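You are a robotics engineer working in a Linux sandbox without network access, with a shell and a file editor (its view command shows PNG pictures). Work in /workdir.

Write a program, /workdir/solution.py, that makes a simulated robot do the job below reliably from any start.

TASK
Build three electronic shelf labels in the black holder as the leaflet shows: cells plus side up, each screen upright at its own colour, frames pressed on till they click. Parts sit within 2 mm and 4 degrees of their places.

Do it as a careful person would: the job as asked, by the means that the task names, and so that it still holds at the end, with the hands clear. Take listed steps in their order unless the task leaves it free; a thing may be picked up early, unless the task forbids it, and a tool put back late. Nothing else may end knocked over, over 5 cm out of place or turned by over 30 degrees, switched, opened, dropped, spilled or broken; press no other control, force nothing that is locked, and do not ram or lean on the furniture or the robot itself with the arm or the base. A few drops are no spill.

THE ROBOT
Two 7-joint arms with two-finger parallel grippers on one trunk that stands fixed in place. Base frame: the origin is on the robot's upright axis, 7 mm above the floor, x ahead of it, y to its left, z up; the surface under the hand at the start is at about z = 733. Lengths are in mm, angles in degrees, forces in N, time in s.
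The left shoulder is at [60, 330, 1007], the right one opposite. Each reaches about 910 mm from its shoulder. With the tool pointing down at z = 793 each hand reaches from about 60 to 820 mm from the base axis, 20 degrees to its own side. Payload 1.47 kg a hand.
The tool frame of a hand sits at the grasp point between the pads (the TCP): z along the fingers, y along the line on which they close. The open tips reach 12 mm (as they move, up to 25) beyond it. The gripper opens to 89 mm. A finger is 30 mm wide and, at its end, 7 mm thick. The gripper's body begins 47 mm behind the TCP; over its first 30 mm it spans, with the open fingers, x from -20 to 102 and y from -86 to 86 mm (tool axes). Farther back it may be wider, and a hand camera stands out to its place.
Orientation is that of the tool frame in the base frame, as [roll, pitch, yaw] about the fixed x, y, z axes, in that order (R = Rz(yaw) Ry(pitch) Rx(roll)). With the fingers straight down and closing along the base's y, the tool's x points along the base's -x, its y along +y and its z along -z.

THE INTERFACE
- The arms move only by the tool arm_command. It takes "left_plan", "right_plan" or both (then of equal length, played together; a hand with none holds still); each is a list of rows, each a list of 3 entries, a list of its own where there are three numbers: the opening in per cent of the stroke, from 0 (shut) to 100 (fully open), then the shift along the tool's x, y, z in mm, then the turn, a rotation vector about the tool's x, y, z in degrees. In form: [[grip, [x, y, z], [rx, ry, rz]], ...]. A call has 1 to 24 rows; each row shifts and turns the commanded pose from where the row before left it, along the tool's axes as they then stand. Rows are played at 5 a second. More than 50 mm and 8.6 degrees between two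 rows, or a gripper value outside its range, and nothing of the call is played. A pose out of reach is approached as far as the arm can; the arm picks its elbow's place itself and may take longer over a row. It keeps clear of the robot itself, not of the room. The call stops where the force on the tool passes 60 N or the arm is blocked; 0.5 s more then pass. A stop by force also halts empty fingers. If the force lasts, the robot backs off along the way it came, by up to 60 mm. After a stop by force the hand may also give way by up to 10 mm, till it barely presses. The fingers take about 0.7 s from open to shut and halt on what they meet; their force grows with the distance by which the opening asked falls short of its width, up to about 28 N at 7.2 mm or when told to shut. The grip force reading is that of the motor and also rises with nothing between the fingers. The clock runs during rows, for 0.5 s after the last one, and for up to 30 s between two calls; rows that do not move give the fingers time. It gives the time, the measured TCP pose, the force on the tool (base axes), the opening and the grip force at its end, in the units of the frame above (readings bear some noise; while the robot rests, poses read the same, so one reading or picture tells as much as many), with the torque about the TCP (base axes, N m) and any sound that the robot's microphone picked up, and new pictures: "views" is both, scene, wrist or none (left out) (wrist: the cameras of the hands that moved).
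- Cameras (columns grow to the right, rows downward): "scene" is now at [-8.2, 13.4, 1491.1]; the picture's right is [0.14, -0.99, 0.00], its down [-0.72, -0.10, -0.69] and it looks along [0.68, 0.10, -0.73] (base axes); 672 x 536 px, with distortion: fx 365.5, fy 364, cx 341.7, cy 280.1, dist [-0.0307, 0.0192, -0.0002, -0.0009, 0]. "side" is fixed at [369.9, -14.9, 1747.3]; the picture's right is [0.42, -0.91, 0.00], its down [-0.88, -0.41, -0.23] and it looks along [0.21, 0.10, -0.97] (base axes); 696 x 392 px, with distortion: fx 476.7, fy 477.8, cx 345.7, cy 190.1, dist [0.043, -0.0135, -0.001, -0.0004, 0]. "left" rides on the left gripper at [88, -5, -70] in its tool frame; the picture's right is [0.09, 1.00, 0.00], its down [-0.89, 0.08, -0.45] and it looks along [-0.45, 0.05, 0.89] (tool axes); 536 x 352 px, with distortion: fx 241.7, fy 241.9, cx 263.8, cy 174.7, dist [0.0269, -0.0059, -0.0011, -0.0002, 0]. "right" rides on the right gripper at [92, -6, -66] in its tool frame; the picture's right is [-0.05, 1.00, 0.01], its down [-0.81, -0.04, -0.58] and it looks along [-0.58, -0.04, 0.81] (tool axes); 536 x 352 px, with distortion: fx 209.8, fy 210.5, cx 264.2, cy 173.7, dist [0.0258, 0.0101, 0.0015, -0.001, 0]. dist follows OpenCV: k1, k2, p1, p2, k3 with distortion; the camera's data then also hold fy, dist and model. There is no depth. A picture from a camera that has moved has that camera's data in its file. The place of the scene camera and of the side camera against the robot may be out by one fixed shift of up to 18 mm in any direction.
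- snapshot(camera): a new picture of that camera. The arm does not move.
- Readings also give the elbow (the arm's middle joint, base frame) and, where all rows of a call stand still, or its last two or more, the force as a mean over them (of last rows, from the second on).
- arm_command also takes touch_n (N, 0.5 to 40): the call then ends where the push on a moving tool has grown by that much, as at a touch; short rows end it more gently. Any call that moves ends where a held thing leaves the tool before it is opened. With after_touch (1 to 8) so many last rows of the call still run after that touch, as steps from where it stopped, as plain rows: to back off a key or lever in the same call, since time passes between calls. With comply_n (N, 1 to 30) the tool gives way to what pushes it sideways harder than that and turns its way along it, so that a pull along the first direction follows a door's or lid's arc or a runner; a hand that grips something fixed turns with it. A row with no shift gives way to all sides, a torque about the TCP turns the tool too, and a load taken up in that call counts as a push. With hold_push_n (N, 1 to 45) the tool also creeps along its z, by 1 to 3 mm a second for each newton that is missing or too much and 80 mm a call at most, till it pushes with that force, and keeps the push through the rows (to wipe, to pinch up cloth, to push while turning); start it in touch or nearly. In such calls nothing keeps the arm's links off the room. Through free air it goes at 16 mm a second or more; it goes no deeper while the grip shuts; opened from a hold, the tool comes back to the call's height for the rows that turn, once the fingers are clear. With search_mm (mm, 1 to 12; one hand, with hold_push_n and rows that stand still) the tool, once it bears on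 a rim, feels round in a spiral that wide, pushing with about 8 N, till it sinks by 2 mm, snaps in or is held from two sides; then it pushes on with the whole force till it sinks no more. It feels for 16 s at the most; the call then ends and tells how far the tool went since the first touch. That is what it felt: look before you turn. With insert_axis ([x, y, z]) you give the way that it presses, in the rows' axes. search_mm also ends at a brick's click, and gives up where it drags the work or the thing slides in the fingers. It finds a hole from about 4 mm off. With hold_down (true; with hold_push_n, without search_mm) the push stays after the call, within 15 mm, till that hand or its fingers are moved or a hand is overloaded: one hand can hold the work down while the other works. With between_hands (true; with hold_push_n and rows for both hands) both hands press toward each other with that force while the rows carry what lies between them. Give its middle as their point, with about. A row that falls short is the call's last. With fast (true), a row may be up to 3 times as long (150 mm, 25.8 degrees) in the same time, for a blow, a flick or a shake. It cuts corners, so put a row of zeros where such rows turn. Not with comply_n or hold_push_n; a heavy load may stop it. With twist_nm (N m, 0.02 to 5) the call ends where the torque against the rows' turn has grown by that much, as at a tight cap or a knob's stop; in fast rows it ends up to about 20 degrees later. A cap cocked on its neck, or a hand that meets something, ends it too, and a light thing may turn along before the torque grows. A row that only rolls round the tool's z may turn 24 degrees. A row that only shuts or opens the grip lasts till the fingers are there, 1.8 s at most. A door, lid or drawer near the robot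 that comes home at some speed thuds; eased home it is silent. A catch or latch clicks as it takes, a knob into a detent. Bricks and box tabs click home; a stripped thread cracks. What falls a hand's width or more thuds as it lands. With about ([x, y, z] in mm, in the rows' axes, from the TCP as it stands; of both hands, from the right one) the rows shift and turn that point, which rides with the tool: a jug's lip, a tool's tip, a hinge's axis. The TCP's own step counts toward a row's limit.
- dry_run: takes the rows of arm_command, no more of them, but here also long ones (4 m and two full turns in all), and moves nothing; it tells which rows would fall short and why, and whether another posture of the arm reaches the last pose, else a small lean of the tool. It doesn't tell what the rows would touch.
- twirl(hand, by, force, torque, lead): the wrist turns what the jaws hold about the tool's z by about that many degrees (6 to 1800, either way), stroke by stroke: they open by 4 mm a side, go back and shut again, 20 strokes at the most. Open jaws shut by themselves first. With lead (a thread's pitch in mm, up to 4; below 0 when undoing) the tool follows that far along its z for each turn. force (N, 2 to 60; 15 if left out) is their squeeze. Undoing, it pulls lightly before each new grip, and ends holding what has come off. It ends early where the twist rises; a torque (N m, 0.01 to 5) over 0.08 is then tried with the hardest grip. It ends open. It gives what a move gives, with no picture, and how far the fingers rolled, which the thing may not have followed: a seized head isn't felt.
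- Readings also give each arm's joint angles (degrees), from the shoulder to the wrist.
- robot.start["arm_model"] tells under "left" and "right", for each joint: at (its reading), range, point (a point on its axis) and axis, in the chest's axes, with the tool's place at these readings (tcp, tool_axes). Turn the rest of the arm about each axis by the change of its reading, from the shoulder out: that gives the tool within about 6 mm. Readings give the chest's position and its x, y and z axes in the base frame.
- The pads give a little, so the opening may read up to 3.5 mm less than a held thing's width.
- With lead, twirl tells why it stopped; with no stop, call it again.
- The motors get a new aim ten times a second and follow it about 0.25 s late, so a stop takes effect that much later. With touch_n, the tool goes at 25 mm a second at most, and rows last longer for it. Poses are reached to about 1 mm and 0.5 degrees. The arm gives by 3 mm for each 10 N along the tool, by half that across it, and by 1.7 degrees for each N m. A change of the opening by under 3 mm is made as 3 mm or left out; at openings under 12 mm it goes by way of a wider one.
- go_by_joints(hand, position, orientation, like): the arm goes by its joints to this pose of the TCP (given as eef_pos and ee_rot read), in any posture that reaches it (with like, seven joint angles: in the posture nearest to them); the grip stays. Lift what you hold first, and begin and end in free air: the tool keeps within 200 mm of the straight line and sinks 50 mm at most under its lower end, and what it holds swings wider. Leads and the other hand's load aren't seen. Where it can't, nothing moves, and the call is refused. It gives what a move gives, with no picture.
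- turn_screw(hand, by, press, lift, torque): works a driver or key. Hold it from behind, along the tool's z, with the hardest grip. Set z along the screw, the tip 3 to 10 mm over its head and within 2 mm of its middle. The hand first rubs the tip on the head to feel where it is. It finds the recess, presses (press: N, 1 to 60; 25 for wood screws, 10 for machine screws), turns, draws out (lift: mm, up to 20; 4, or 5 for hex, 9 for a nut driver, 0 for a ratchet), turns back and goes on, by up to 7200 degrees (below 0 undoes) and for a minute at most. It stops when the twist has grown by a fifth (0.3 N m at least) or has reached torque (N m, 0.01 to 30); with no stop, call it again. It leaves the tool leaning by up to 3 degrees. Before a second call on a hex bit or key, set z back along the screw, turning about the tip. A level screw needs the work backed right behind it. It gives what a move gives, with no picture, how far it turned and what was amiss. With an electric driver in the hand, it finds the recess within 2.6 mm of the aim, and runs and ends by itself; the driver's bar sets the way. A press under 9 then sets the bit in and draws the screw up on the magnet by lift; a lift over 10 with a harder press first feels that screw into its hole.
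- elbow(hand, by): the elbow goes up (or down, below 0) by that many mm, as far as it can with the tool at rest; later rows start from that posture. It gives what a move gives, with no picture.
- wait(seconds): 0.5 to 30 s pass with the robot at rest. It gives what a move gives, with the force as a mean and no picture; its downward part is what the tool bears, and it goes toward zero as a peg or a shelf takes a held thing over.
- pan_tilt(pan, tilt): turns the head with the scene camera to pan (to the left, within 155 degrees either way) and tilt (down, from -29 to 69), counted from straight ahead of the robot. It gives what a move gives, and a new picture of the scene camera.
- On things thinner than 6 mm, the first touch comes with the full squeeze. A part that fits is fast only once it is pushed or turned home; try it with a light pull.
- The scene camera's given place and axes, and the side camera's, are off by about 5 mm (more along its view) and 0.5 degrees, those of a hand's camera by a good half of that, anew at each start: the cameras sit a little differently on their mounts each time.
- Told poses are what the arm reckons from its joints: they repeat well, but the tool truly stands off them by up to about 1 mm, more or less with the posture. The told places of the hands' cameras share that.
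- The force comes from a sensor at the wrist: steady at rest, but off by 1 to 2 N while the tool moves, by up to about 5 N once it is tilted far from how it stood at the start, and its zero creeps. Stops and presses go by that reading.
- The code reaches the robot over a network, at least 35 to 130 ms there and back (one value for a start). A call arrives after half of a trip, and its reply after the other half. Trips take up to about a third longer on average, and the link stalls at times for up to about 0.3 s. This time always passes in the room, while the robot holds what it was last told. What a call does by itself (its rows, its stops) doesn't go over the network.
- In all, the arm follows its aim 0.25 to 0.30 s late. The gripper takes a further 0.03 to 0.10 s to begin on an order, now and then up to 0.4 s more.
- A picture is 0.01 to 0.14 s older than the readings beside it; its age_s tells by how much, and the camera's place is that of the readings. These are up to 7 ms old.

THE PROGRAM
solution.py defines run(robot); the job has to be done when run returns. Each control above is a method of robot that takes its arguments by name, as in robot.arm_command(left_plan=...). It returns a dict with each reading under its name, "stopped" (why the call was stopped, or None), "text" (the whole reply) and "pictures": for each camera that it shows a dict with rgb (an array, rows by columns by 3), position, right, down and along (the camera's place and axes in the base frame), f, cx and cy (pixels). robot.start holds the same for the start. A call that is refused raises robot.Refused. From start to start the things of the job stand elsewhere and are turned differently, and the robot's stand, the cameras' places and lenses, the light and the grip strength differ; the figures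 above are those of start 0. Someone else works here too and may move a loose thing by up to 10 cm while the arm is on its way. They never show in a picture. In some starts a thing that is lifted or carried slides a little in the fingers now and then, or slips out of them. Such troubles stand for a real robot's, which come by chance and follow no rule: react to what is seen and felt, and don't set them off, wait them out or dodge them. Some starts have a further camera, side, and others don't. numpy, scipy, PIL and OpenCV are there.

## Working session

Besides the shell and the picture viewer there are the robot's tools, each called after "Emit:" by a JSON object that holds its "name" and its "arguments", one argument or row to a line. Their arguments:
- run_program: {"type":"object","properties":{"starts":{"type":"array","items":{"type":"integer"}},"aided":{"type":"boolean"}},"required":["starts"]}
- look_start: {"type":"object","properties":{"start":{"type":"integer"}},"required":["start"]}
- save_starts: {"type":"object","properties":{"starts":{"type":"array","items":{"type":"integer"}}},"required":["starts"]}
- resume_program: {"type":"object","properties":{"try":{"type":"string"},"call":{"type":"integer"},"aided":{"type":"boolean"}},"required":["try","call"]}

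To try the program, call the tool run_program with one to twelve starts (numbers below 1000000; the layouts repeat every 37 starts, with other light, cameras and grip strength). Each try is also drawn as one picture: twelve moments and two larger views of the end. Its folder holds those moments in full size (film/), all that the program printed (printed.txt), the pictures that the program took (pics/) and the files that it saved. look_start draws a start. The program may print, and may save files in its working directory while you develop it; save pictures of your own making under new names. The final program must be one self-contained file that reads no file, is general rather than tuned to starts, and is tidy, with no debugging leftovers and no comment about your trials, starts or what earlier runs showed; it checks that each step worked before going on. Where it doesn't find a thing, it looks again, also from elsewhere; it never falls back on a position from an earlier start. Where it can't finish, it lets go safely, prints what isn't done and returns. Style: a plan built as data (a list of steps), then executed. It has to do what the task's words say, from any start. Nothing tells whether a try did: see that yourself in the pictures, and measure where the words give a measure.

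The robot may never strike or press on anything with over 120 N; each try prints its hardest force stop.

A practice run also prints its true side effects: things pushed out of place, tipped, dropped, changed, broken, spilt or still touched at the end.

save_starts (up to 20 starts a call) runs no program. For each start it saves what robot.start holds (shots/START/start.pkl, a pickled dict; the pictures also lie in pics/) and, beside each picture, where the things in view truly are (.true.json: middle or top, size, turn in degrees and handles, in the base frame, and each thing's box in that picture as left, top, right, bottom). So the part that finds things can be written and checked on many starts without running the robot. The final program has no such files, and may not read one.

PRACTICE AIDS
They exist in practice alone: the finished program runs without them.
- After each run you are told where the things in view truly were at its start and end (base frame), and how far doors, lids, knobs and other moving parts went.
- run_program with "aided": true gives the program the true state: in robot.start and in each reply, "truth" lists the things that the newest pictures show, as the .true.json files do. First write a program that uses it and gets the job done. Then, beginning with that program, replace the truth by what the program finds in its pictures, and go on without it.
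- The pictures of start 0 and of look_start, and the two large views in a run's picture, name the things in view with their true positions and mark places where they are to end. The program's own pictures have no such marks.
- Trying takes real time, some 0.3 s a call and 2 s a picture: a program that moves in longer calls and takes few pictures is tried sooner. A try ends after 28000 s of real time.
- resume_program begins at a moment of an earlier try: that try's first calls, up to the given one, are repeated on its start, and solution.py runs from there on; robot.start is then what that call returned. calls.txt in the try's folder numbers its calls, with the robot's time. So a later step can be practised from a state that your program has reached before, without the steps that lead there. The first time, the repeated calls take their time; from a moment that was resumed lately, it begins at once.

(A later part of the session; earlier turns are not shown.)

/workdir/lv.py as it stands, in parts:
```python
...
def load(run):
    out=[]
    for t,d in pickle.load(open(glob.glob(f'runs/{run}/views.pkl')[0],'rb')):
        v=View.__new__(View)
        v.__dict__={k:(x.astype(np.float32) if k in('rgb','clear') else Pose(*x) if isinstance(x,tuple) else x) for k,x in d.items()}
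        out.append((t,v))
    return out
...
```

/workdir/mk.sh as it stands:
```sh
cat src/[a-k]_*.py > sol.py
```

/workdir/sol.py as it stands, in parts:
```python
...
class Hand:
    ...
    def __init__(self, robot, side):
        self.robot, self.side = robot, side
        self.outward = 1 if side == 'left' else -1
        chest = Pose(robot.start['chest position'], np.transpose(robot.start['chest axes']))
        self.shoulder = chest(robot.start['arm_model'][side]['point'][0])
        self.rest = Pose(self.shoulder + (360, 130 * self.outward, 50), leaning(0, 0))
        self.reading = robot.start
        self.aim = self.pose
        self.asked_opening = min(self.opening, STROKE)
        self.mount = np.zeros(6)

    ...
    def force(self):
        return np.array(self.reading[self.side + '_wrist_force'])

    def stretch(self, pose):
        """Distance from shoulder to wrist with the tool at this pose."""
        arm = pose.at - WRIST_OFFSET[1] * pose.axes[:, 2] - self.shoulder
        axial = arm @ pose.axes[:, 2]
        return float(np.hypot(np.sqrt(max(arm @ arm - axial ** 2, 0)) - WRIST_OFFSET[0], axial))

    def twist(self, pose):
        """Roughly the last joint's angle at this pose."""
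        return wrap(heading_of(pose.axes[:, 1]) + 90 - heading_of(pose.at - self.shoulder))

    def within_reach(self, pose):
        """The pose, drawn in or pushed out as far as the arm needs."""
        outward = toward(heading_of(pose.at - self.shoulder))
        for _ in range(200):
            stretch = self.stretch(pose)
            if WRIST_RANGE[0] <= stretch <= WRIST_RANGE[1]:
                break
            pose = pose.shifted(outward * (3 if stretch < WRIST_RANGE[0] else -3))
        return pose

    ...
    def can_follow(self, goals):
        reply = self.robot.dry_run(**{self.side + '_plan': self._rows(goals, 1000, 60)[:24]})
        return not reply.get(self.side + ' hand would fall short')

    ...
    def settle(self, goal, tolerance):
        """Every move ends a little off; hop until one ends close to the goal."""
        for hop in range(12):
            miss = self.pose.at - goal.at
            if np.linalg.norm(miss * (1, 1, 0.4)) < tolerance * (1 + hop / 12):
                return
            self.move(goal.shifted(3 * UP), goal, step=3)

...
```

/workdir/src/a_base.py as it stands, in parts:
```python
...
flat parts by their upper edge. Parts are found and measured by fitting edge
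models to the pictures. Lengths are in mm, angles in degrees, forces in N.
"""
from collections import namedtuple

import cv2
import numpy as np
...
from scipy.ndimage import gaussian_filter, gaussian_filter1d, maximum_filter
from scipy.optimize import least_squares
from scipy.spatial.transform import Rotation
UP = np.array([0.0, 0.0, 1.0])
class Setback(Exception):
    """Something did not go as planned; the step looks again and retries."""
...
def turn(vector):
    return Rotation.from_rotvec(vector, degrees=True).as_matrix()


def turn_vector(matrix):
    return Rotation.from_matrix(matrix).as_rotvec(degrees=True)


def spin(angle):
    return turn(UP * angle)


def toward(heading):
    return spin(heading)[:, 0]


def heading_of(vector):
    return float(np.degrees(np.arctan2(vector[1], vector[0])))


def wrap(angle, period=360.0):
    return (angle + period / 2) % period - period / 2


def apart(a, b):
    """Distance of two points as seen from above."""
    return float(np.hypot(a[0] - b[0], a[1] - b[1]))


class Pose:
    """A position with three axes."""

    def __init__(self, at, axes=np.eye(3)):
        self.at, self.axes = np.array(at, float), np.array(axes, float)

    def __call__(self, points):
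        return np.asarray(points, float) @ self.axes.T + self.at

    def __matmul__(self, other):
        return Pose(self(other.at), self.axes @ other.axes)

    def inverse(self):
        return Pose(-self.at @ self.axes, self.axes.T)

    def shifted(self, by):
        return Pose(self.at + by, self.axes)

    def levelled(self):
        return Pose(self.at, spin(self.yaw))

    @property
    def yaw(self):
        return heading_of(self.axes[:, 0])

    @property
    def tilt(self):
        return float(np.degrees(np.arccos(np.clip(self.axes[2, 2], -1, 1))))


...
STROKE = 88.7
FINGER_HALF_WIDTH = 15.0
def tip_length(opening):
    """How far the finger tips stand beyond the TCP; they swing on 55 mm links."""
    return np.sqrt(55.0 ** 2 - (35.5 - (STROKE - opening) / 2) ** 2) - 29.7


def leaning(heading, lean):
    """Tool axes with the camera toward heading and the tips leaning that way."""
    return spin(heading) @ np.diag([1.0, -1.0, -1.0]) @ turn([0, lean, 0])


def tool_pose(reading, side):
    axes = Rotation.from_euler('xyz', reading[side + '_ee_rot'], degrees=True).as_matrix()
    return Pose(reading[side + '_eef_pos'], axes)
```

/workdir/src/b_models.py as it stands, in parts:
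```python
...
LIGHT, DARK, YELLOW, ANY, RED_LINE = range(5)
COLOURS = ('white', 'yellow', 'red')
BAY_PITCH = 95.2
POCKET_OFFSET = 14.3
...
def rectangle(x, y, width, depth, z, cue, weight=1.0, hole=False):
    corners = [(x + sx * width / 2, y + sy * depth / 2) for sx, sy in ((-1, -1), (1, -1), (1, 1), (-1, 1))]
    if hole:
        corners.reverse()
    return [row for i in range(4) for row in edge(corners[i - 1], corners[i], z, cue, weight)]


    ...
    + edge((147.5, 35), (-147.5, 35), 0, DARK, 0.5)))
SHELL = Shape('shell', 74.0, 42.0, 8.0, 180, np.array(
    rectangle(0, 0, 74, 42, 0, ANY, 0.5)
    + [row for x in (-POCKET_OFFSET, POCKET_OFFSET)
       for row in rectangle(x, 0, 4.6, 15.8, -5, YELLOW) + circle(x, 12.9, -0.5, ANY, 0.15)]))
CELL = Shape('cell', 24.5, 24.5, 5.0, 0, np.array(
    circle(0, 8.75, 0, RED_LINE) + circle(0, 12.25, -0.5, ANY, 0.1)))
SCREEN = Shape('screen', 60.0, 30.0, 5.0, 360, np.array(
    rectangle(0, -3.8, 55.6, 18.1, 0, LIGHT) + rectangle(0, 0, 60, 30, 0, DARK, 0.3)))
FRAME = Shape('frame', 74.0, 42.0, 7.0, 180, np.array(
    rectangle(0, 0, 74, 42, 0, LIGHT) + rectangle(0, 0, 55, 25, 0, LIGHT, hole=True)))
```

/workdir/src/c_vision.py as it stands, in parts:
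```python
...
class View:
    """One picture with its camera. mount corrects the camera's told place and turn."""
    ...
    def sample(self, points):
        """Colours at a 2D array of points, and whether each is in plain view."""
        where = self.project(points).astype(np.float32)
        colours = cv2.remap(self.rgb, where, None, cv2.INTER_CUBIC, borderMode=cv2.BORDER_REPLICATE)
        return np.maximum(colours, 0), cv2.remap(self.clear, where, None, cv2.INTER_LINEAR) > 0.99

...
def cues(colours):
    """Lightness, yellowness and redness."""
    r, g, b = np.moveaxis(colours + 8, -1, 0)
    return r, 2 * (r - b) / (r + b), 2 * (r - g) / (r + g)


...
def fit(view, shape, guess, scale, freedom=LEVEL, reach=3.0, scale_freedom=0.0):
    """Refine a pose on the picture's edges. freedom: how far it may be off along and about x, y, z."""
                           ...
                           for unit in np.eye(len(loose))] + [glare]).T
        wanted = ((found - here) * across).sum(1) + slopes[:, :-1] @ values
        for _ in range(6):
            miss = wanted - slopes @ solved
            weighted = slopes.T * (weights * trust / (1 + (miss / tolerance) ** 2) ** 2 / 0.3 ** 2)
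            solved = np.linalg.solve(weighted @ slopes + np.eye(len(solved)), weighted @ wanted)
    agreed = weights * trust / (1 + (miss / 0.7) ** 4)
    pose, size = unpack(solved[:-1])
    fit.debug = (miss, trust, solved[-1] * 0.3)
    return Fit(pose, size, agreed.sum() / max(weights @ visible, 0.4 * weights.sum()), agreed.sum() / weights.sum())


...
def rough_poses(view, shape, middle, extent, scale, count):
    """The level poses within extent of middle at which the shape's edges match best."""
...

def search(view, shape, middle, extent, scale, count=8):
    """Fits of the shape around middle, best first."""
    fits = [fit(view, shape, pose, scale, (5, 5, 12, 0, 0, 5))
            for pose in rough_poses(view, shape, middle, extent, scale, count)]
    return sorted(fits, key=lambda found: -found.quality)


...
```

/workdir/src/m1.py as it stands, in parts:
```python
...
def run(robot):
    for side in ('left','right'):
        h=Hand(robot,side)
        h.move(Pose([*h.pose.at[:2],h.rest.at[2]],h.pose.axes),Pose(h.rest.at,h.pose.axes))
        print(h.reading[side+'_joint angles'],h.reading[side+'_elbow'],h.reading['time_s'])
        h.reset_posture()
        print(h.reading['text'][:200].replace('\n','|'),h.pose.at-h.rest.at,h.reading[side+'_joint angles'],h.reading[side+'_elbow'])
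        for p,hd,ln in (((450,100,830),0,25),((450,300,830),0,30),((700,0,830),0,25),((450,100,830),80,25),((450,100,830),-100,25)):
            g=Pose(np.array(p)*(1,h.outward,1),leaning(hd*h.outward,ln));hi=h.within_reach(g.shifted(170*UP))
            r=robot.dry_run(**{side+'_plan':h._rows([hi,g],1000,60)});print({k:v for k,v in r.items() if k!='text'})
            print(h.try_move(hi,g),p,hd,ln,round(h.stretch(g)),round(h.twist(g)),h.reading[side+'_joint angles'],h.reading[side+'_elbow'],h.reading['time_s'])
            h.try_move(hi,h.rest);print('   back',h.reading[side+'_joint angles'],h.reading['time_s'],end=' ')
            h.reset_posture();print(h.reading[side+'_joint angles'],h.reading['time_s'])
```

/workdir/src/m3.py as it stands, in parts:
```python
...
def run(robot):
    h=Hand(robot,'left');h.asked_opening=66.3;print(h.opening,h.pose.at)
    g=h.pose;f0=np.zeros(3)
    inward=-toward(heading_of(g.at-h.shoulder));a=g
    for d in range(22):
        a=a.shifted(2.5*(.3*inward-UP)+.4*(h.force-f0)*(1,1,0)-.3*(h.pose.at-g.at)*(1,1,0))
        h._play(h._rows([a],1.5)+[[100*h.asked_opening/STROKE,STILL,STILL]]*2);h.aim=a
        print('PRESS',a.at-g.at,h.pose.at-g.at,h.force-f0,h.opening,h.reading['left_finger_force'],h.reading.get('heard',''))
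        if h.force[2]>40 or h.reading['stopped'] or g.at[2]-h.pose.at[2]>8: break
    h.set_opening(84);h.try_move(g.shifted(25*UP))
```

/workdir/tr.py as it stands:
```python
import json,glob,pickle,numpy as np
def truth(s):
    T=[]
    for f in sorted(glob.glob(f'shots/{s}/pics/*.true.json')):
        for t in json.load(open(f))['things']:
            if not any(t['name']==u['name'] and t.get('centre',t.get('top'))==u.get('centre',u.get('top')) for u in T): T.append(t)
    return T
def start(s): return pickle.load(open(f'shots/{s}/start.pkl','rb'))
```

View /workdir/v/a.png

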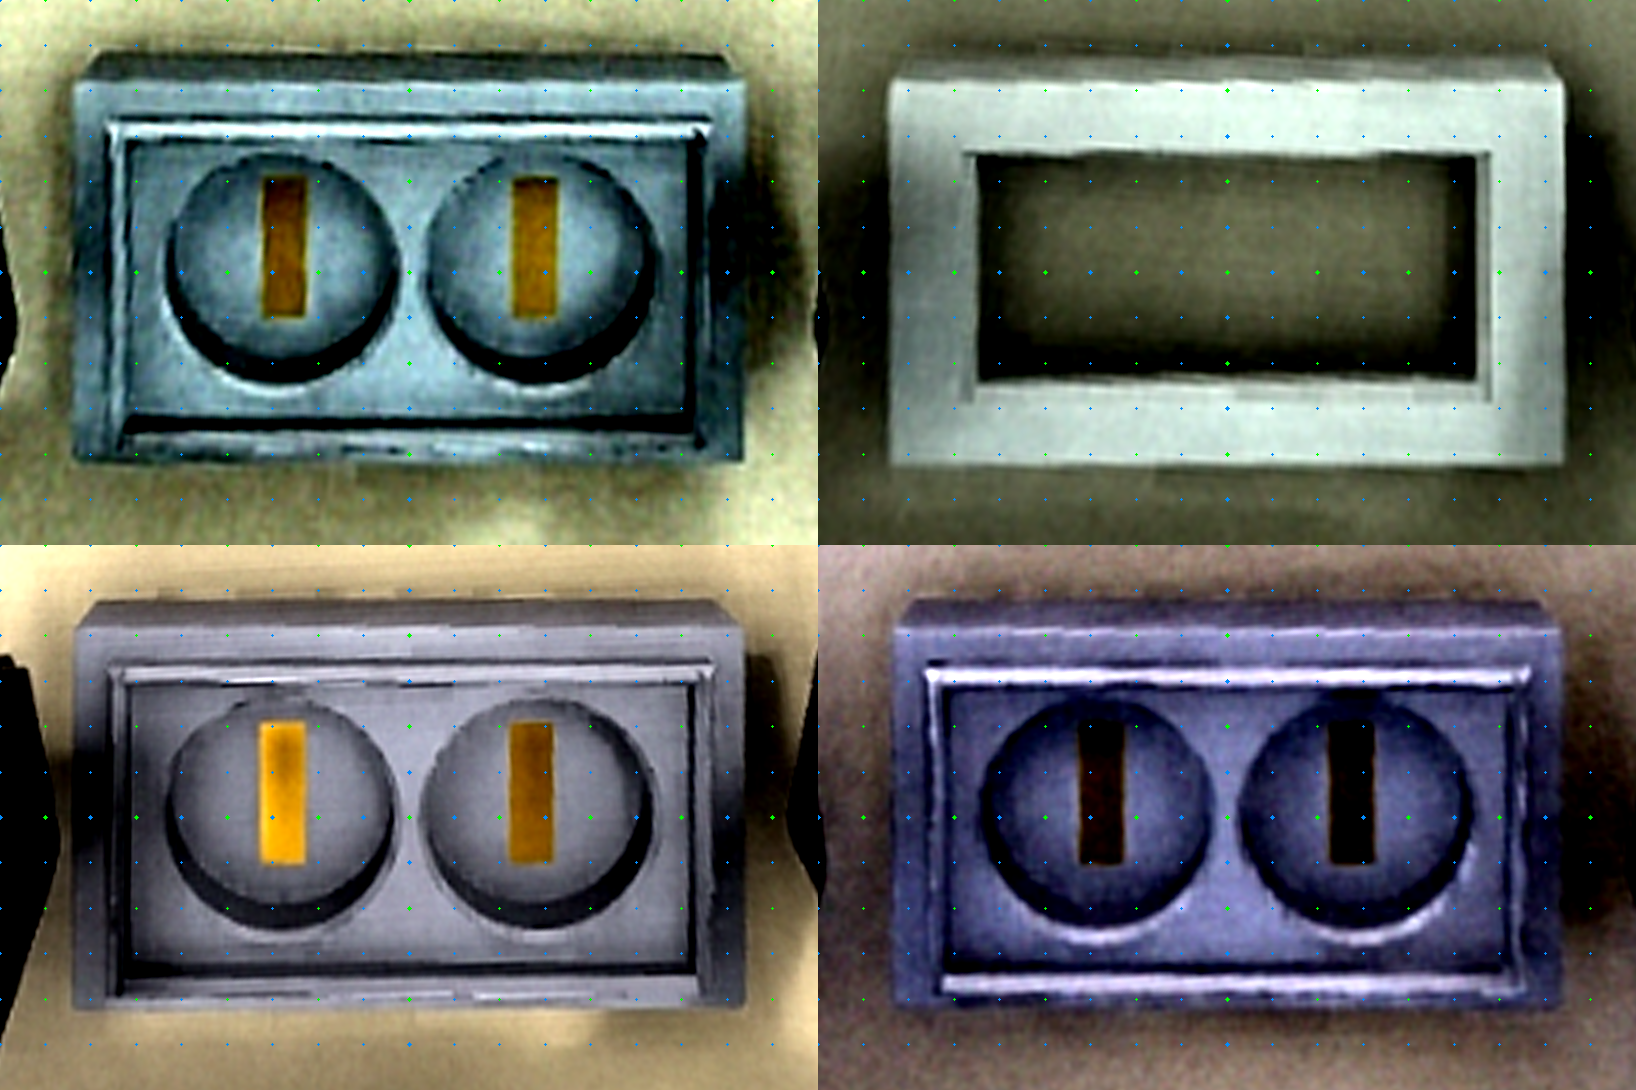

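```bash
cd /workdir && python3 - <<'E'
p='src/b_models.py';s=open(p).read()
s=s.replace("74.0, 42.0, 7.0, 180","74.0, 42.0, 8.2, 180").replace("'shell', 74.0, 42.0, 8.0","'shell', 74.0, 42.0, 8.4")
s=s.replace("rectangle(0, 0, 74, 42, 0, LIGHT) + rectangle(0, 0, 55, 25, 0, LIGHT, hole=True)","rectangle(0, 0, 73.6, 41.7, -0.2, LIGHT) + rectangle(0, 0, 55.2, 25.1, -1.7, LIGHT, hole=True)")
open(p,'w').write(s)
p='src/a_base.py';s=open(p).read()
s=s.replace('''def tool_pose(''','''def nip(opening):
    """The point between the fingers' low corners, in the tool's axes."""
    return np.array([-FINGER_HALF_WIDTH, 0, tip_length(opening)])


def nip_at(point, heading, lean, opening):
    """The tool pose that puts the nip at this point."""
    axes = leaning(heading, lean)
    return Pose(point - axes @ nip(opening), axes)


def tool_heading(tool):
    return heading_of(tool.axes[:, 1]) + 90


def tool_pose(''').replace("from collections import namedtuple\n","from collections import namedtuple\nfrom itertools import product\n").replace("import least_squares","import least_squares, linear_sum_assignment")
s=s.replace('''def spin(angle):
    return turn(UP * angle)
''','''def spin(angle):
    cos, sin = np.cos(np.radians(angle)), np.sin(np.radians(angle))
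    return np.array([[cos, -sin, 0], [sin, cos, 0], [0, 0, 1]])
''').replace('''    def levelled(self):''','''    def spun(self, angle):
        return Pose(self.at, self.axes @ spin(angle))

    def levelled(self):''')
open(p,'w').write(s)
p='src/c_vision.py';s=open(p).read()
s=s.replace("    fit.debug = (miss, trust, solved[-1] * 0.3)\n","    fit.debug = (miss, trust, solved[-1] * 0.3)  #D\n")
s=s.replace('''def search(view, shape, middle, extent, scale, count=8):
    """Fits of the shape around middle, best first."""
    fits = [fit(view, shape, pose, scale, (5, 5, 12, 0, 0, 5))
            for pose in rough_poses(view, shape, middle, extent, scale, count)]
    return sorted(fits, key=lambda found: -found.quality)
''','''def patch(view, pose, scale, xs, ys):
    """The colours of a rectangle on a part's top."""
    points = np.stack(np.broadcast_arrays(np.linspace(*xs, 40)[:, None], np.linspace(*ys, 8), 0), -1)
    return view.sample(pose(points * scale))[0].reshape(-1, 3)


def colour_of(colours):
    _, yellow, red = cues(np.median(colours, 0))
    return 'red' if red > 0.45 else 'yellow' if yellow > 0.42 else 'white'


def screen_colour(view, pose, scale):
    return colour_of(patch(view, pose, scale, (-25, -3), (1.3, 3.5)))


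def upright(view, found):
    """A screen's fit, turned so that the dark header is on its +y side."""
    header, panel = (patch(view, found.pose, found.scale, (-27, 27), ys)[:, 0].mean() for ys in ((6, 12), (-12, -6)))
    return found if header < panel else fit(view, SCREEN, found.pose.spun(180), found.scale)


def search(view, shape, middle, extent, scale, count=8):
    """Fits of the shape around middle, best first."""
    fits = [fit(view, shape, pose, scale, (5, 5, 12, 0, 0, 5))
            for pose in rough_poses(view, shape, middle, extent, scale, count)]
    if shape is SCREEN:
        fits = [upright(view, found) for found in fits]
    return sorted(fits, key=lambda found: -found.quality)
''')
open(p,'w').write(s)
p='src/b_models.py';s=open(p).read()
s=s.replace("COLOURS = ('white', 'yellow', 'red')\n","")
s+='''

def corners(shape, pose, scale, margin=1.0):
    """The corners of the box that holds a part."""
    half = np.array([shape.length, shape.width]) * scale / 2 + margin
    return pose([(*half * signs, z) for signs in product((-1, 1), (-1, 1)) for z in (0, -shape.height * scale)])
'''
open(p,'w').write(s)
E
cat > src/d_hand.py <<'E'

# ---------------------------------------------------------------- moving

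WRIST_OFFSET = (76.0, 247.0)
WRIST_RANGE = (170.0, 638.0)
REST_POSTURE = (-15, -19, -4, 121, -1, 77, -19)
STILL = [0.0, 0.0, 0.0]


class Hand:
    """One arm. aim is the pose that the robot's next rows start from."""

    def __init__(self, robot, side):
        self.robot, self.side = robot, side
        self.outward = 1 if side == 'left' else -1
        chest = Pose(robot.start['chest position'], np.transpose(robot.start['chest axes']))
        self.shoulder = chest(robot.start['arm_model'][side]['point'][0])
        self.rest = Pose(self.shoulder + (360, 130 * self.outward, 50), leaning(0, 0))
        self.reading = robot.start
        self.aim = self.pose
        self.lens = self.pose.inverse()(robot.start['pictures'][side]['position'])
        self.asked_opening = min(self.opening, STROKE)
        self.mount = np.zeros(6)
        self.sounds = []

    @property
    def pose(self):
        return tool_pose(self.reading, self.side)

    @property
    def opening(self):
        return self.reading[self.side + '_opening']

    @property
    def force(self):
        return np.array(self.reading[self.side + '_wrist_force'])

    def stretch(self, pose):
        """Distance from shoulder to wrist with the tool at this pose."""
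        arm = pose.at - WRIST_OFFSET[1] * pose.axes[:, 2] - self.shoulder
        axial = arm @ pose.axes[:, 2]
        return float(np.hypot(np.sqrt(max(arm @ arm - axial ** 2, 0)) - WRIST_OFFSET[0], axial))

    def bearing(self, pose):
        return heading_of(pose.at - self.shoulder)

    def twist(self, pose):
        """Roughly the last joint's angle at this pose."""
        return wrap(tool_heading(pose) - self.bearing(pose))

    def within_reach(self, pose):
        """The pose, drawn in or pushed out as far as the arm needs."""
        outward = toward(self.bearing(pose))
        for _ in range(200):
            stretch = self.stretch(pose)
            if WRIST_RANGE[0] <= stretch <= WRIST_RANGE[1]:
                break
            pose = pose.shifted(outward * (3 if stretch < WRIST_RANGE[0] else -3))
        return pose

    def lens_at(self, point, heading, lean=30):
        """The tool pose that brings the camera as near to this point as it can come."""
        axes = leaning(heading, lean)
        return self.within_reach(Pose(point - axes @ self.lens, axes))

    def overhead(self, pose):
        """The pose raised to the height at which the hand travels over everything."""
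        return self.within_reach(pose.shifted(UP * max(self.rest.at[2] - 70 - pose.at[2], 0)))

    def _row(self, shift=STILL, rotation=STILL):
        return [100 * self.asked_opening / STROKE, list(shift), list(rotation)]

    def _rows(self, goals, step, angle_step=8.0):
        rows, last = [], self.aim
        for goal in goals:
            start = last
            swing = self.twist(goal) - self.twist(start) + wrap(self.bearing(goal) - self.bearing(start))
            if abs(wrap(swing)) < 10:
                swing = wrap(swing)
            nod = turn_vector((spin(swing) @ start.axes).T @ goal.axes)
            count = 1 + int(max(np.linalg.norm(goal.at - start.at) / step, (abs(swing) + np.linalg.norm(nod)) / angle_step))
            for share in np.arange(1, count + 1) / count:
                pose = Pose(start.at + share * (goal.at - start.at), spin(share * swing) @ start.axes @ turn(share * nod))
                change, last = last.inverse() @ pose, pose
                rows.append(self._row(change.at.tolist(), turn_vector(change.axes).tolist()))
        return rows

    def _play(self, rows, **options):
        for first in range(0, len(rows), 24):
            self.reading = self.robot.arm_command(**{self.side + '_plan': rows[first:first + 24]}, **options)
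            self.sounds.append(self.reading.get('heard') or '')
            if self.sounds[-1] or (self.reading['stopped'] and 'touch' not in self.reading['stopped']): note('    !', self.sounds[-1], self.reading['stopped'], self.reading['time_s'])  #D
            if self.reading['stopped']:
                self.aim = self.pose
                return False
        return True

    def can_follow(self, goals):
        reply = self.robot.dry_run(**{self.side + '_plan': self._rows(goals, 1000, 60)[:24]})
        if self.side + ' hand would fall short' in reply: note('    dry', reply[self.side + ' hand would fall short'][:150])  #D
        return self.side + ' hand would fall short' not in reply

    def try_move(self, *goals, step=40.0, **options):
        """Pass through the goals; False if the hand was stopped or fell short."""
        if not self._play(self._rows(goals, step), **options):
            return False
        goal = goals[-1]
        miss, skew = self.pose.at - goal.at, turn_vector(self.pose.axes @ goal.axes.T)
        arrived = np.linalg.norm(miss) < 5
        share = 0.3 if np.linalg.norm(miss) < 1.5 else 1.0
        self.aim = Pose(goal.at + share * miss, turn(share * skew) @ goal.axes)
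        if share == 1: note('    off', miss, skew, self.reading[self.side + '_joint angles'])  #D
        return arrived

    def move(self, *goals, **options):
        if not self.try_move(*goals, **options):
            raise Setback(self.reading['stopped'] or f'the {self.side} hand fell short')

    def settle(self, goal, tolerance):
        """Every move ends a little off; hop until one ends close to the goal."""
        for hop in range(12):
            if np.linalg.norm((self.pose.at - goal.at) * (1, 1, 0.4)) < tolerance * (1 + hop / 12):
                return
            self.move(goal.shifted(3 * UP), goal, step=3.5)

    def feel_down(self, goal, force=3.0):
        """Sink slowly till the hand or its load touches; how far above the goal that is."""
        self.try_move(goal, step=1.0, touch_n=force)
        return self.pose.at[2] - goal.at[2]

    def press(self, limit, travel):
        """Push down until a click, the force limit or the travel's end; True at a click.

        Under load the arm strains outward, so each stroke also steers the sideways force out.
        """
        self.pause(3)
        start, idle, heard = self.pose, self.force, len(self.sounds)
        stroke = -2.5 * (UP + 0.3 * toward(self.bearing(start)))
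        clicked = False
        for _ in range(24):
            drift = self.pose.at - start.at
            goal = self.aim.shifted(stroke + (0.4 * (self.force - idle) - 0.3 * drift) * (1, 1, 0))
            if not self._play(self._rows([goal], 3) + [self._row()] * 2):
                break
            self.aim = goal
            note('      press', self.pose.at - start.at, self.force - idle, self.reading[self.side + '_finger_force'])  #D
            if is_click(self.sounds[heard:]) or self.force[2] - idle[2] > limit or start.at[2] - self.pose.at[2] > travel:
                break
        relaxed = Pose(self.pose.at, start.axes)
        if self._play(self._rows([relaxed], 6)):
            self.aim = relaxed
        return is_click(self.sounds[heard:])

    def pause(self, rows=2):
        self._play([self._row()] * rows)

    def set_opening(self, opening):
        self.asked_opening = float(np.clip(opening, 0, STROKE))
        self.pause()

    def look(self):
        self.pause(1)
        picture = self.robot.snapshot(camera=self.side)['pictures'][self.side]
        return View(picture, self.mount, self.pose, self.opening)

    def retire(self):
        """Go to the resting place, and undo the joints' drift toward their limits there."""
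        above = self.overhead(self.aim)
        wound = max(abs(self.twist(above)), abs(self.reading[self.side + '_joint angles'][6])) > 110
        self.try_move(self.aim.shifted(25 * UP), above, Pose(self.rest.at, above.axes) if wound else self.rest)
        drift = np.abs(np.subtract(self.reading[self.side + '_joint angles'], REST_POSTURE)).max()
        if drift > 20 and self.pose.at[2] > self.rest.at[2] - 80:
            angles = Rotation.from_matrix(self.rest.axes).as_euler('xyz', degrees=True)
            self.reading = self.robot.go_by_joints(hand=self.side, position=self.rest.at.tolist(),
                                                   orientation=angles.tolist(), like=list(REST_POSTURE))
            self.aim = self.pose


def is_click(sounds):
    return any('snap' in sound or 'click' in sound for sound in sounds)
E
sed -i '/^        clicked = False$/d' src/d_hand.py
cat > src/e_route.py <<'E'


# ---------------------------------------------------------------- choosing how to carry

Leg = namedtuple('Leg', 'cost hand grip width start end')
GRIP_DEPTH = {'shell': 5.5, 'cell': 4.2, 'screen': 3.5, 'frame': 5.5}
LEANS = (0, 10, 15, 20, 25, 30, 35, 42)
USUAL_LEAN = 20
STOPOVER_COST = 8.0


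def grip_pose(shape, width, lean):
    """The tool in a part's axes, with the pads' patches of contact centred on the part."""
    depth, slope = GRIP_DEPTH[shape.name], np.radians(lean)
    along = np.linspace(0, 2 * FINGER_HALF_WIDTH, 31)
    setback = np.average(along, weights=np.maximum(depth - along * np.sin(slope), 0)) * np.cos(slope)
    if shape is CELL:
        setback = max(setback, 2.6)
    return nip_at(np.array([0, -setback, -depth]), 90, lean, width)


def stand_off(tool, rise):
    """The pose behind and above, from which the camera has a clear view of what the tool would take."""
    return tool.shifted(rise * UP - 50 * toward(tool_heading(tool)))


def strain(hand, tool):
    """How awkward this pose is for the arm; infinite if it is out of reach."""
    far, near, twist = hand.stretch(tool.shifted(15 * UP)), hand.stretch(stand_off(tool, 25)), abs(hand.twist(tool))
    if far > WRIST_RANGE[1] or near < WRIST_RANGE[0] or twist > 155:
        return np.inf
    return (max(far - 590, 0) / 25) ** 2 + (max(250 - near, 0) / 45) ** 2 + (twist / 110) ** 2


def legs(hands, shape, scale, start, ends, crosswise=False):
    """All ways to take a part from start to one of the ends in one grasp, cheapest first."""
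    found = []
    sides = (0,) if shape is CELL else (0, 90, 180, 270) if crosswise else (0, 180)
    for hand, lean, side in product(hands, LEANS, sides):
        width = scale * (shape.width if side % 180 else shape.length)
        grip = Pose(STILL, spin(side)) @ grip_pose(shape, width, lean)
        cost = ((lean - USUAL_LEAN) / 12) ** 2 + (3 if side % 180 else 0)
        chosen = []
        for poses, may_flip in (([start], False), (ends, shape.period == 180)):
            turns = {0: 0, -15: 0.5, 15: 0.5, -30: 2, 30: 2} if shape is CELL else {0: 0, 180: 0} if may_flip else {0: 0}
            price, pose = min(((strain(hand, pose.spun(angle) @ grip) + extra, pose.spun(angle))
                               for pose in poses for angle, extra in turns.items()), key=lambda pair: pair[0])
            cost += price
            chosen.append(pose)
            if np.isinf(cost):
                break
        else:
            found.append(Leg(cost, hand, grip, width, *chosen))
    return sorted(found, key=lambda leg: leg.cost)


def stopover_legs(hands, shape, scale, start, seat, spots):
    """First legs to a spot where the part can be set down and grasped anew, cheapest first."""
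    found = []
    for spot, angle in product(spots, range(0, 360, 30)):
        stop = Pose(spot, spin(start.yaw + angle))
        onward = legs(hands, shape, scale, stop, [seat])
        if onward and (angle or apart(spot, start.at) > 20):
            extra = STOPOVER_COST + onward[0].cost + abs(wrap(angle, 180)) / 45
            found += [leg._replace(cost=leg.cost + extra) for leg in legs(hands, shape, scale, start, [stop], True)[:2]]
    return sorted(found, key=lambda leg: leg.cost)
E
sh mk.sh; cat > t17.py <<'E'
from sol import *
from tr import *
import time
H=pickle.load(open('holders.pkl','rb'))
class R: pass
def cloud(w):
    P=[(x,y,z) for x in(72,108) for y in(-18,18) for z in(-62,-96)]
    P+=[(x,s*(w/2+y),z) for x in(-17,17) for s in(-1,1) for y,z in((8,tip_length(w)),(22,-20),(47,-55))]
    P+=[(45*np.cos(a),54*np.sin(a),z) for a in np.arange(12)*np.pi/6 for z in range(-80,-290,-20)]
    return np.array(P,float)
def clear(tool,w,T):
    P=tool(cloud(w));best=(999,'')
    for t in T:
        q=Pose(t['centre'],spin(t['yaw'])).inverse()(P);d=np.linalg.norm(np.maximum(abs(q)-np.array(t['size'])/2,0),axis=1).min()
        best=min(best,(round(d),t['name'][-11:]))
    return best
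for s in range(37):
    t0=time.time();r=R();r.start=start(s);hands=[Hand(r,x) for x in('left','right')];T=[t for t in truth(s) if 'centre' in t];p,yaw,k=H[s]
    z0=[t for t in T if 'shell' in t['name']][0]['foot_top_z'][0];P=Pose([p[0]-4,p[1],z0+8*k],spin(yaw));o=''
    for shape,n in((SHELL,'shell'),(CELL,'coin'),(SCREEN,'price'),(FRAME,'frame')):
        ts=[t for t in T if n in t['name']];parts=[Pose(t['centre'][:2]+[t['foot_top_z'][0]+shape.height*k],spin(t['yaw'])) for t in ts]
        if shape is CELL: parts=[Pose(q.at,spin(heading_of(q.at-P((0,-600,0)))-90)) for q in parts]
        seats=[P@Pose(((b*BAY_PITCH+e*POCKET_OFFSET)*k,0,12)) for b in(-1,0,1) for e in((-1,1) if shape is CELL else(0,))]
        Lg=[[(legs(hands,shape,k,q,[e]) or [None])[0] for e in seats] for q in parts]
        C=np.array([[min(l.cost,14) if l else 14 for l in row] for row in Lg],float)
        if shape is SCREEN: C+=np.array([[0 if c in t['name'] else 999 for c in('white','yellow','red')] for t in ts])
        o+=' |'
        for i,j in zip(*linear_sum_assignment(C)):
            l=Lg[i][j];m=''
            if l is None or l.cost>9:
                l2=(stopover_legs(hands,shape,k,parts[i],seats[j],[parts[i].at]) or [None])[0]
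                if l2 and (l is None or l2.cost<l.cost): l=l2;m='*'
            if l is None: o+=' NONE';continue
            lean=round(np.degrees(np.arccos(-l.grip.axes[2,2])));o+=' %s%s%d'%(m,l.hand.side[0],lean)+('x' if l.width<shape.length*k-1 else '')+('(%d)'%l.cost if l.cost>5 and not m else '')
            O=[t for t in T if t is not ts[i] and 'leaflet' not in t['name'] and not(t['name'].endswith(('cell board','screen board')) and shape.height==5)];g=l.start@l.grip
            c=min(clear(x,l.width+12,O) for x in(g,stand_off(g,20),g.shifted(20*UP),stand_off(g,80)))
            if c[0]<8 or (c[0]<25 and ('post' in c[1] or 'header' in c[1])): o+='[%d %s]'%c
    print(s,o,'%.0fs'%(time.time()-t0))
E
python3 t17.py
```

```text
0  | r20 l20 l20 | l20 r20 l20 r20 l20 r20 | l20 l20 r20 | r20 l20 r20 0s
1  | l15 l20 l20 | l20 r20 l20 r20 l20 r20 | l20 r20 l20 | l20 l20 l20 0s
2  | l25 l20 l20 | l20 l25 l20 r25 l25 r30 | l20 l20 l25 | l20 l20 r25 0s
3  | r20 r15 l25 | r25 r20 l25 r20 l25 r20 | l15(5) r20 r10 | r20 l25 r20 0s
4  | l20 l25 r35 | l20 r30 l20 r35 l20 r35 | l20 l25 r35 | l20 l25 r35 0s
5  | r20 l25 l20 | l20 l20 l20 r20 l20 r20 | l20 r20 r20 | r20 r15[7  back shell] l20 0s
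6  | r20 r20 r25 | r20 r20 l30 r20 l35 r20 | r25 r10(5) r20 | r25 r20 r20 0s
7  | r20 l20[7  back shell] l20 | l20 r20 l20 r20 l20 r30 | l20 l20 r20 | l20 r20 r25 0s
8  | l20 r20 r20 | r20 r20 r20 r20 r20 r20 | l20 r20 r20 | l20 r20 r15 0s
9  | r20 r20 r10 | r20 r20 r20 r20 r30 r20 | r20 r20 r20 | l35 r25 r15 0s
10  | r20 r20 r20 | r20 r20 r25 r20 r35 r20 | r20 r20 r20 | r20[7  back shell] r10 r20 0s
11  | l20 r20 l20 | l20 r20 l20 r20 l20 r20 | l20 r20 r20 | r20 l20 r20 0s
12  | l25 r20[7  back shell] r20 | r20 r20 r25 r20 l25 r20 | r20 r20 r0 | r20 l25 r10 0s
13  | r30 l20 l20 | l20 l30 l20 r25 l20 r30 | l20 *r20 l20(7) | r30 l20 l20[7  back shell] 0s
14  | r20 r15 r0(5)[5 front frame] | r20 r15 r20 r20 r20 r20 | r15 r20 r15 | r20 r20 r20 0s
15  | r20 l20 l20 | l20 r20 l20 r20 l25 r20 | l20 r20 l25 | l20 l25 r15 0s
16  | l15 l20 r20 | r20 r20 l20 r20[10 sign post] l20 r20[15 sign post] | l20 l20 *l20 | l20 l30 r20 0s
17  | l20 l20 r20 | l20 r20 l20 r20 l20 r20 | r25 l20 r20 | l20 l20 r20 0s
18  | r20 r20 l20[4 front frame] | l20 r20 l20 r20 l20 r20 | r10(8) r20 l25 | r20 l20 r20 0s
19  | l20[6  back shell] l30[6  back shell] r20 | l20 r20 l20 r20 l25 r25 | l20 l20(5) r20 | r25 r20 l20 0s
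20  | r20 r20 l20 | r20[7 coin cell] r20 r20 r20 r25 r20 | l20 r20 r20 | l20 l35 r10 0s
21  | l20 r25 r20 | l20 r20 l20 r20 l25 r25 | l20 r25 *r15 | l20 r25 r20 0s
22  | l20 l15 l20 | l20 l20 l20 l20 l20 r20 | l20 r20 l20 | l20 l20 l20 0s
23  | l20 r20 l20 | r20[7 coin cell] r20[15 sign post] l20 r20 l20 r20 | l20 r20 r20 | l20 l20 r15 0s
24  | l20 l20 l20 | l20 l20 l20 r20 l20 r20 | l20 r20 r0(6) | r20 l20 l20 0s
25  | l15 r20 r20 | r20 r20 l20 r20 l20 r20 | r25 r20 r10 | r20 l20[7 front frame] r20 0s
26  | l15 l20 r20 | r20 r20 l20 r20 l20 r20 | r20 r15 r20 | l20 r20 l20 0s
27  | l20 l25 l20 | l20 l20 l20 r20 l20 r20 | l20 l20 r20 | r20[7 coin cell] l20 l20 0s
28  | r20 r20 l20 | r20 r20 l20 r20 l20 r20 | r20 r20 *r20 | r15 l25 r20 0s
29  | l20 l20 l20[7  back shell] | l20 r20 l20 r20 l20 r20 | r20 l20 r20 | r20 l20 l20 0s
30  | r20 l20 r20 | r20 r20 l20 r20 l20 r20 | r20 r20 r20 | r20 r15 r20 0s
31  | l20 r25 l20 | l20 r25 l20 r25 l20 r35 | *r20 l20 *l20 | l20 r25 l20 1s
32  | l20 l20 r25 | l20 r20 l20 r25 l20 r30 | *r20 l20 *l20 | l20 r25 l20 1s
33  | r20 r20 r10 | r20 r20 r20 r20 r20 r20 | r15 r20 r20 | r20 r20 r20 0s
34  | r20 l20 r20 | r20 r20 r20 r20[7 coin cell] l20 r20 | r20 l25 l35(9) | r20 r20 r20 0s
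35  | r20 l20 r20 | l20 r20 l20 r20 l25 r20 | r20 r20 r20 | l20 l30 r20 0s
36  | l10[6  back shell] l15[6  back shell] l20 | l20 l25 l20 l30 l20 r35 | l20 l20 l20 | l20 l20 l20 0s
```

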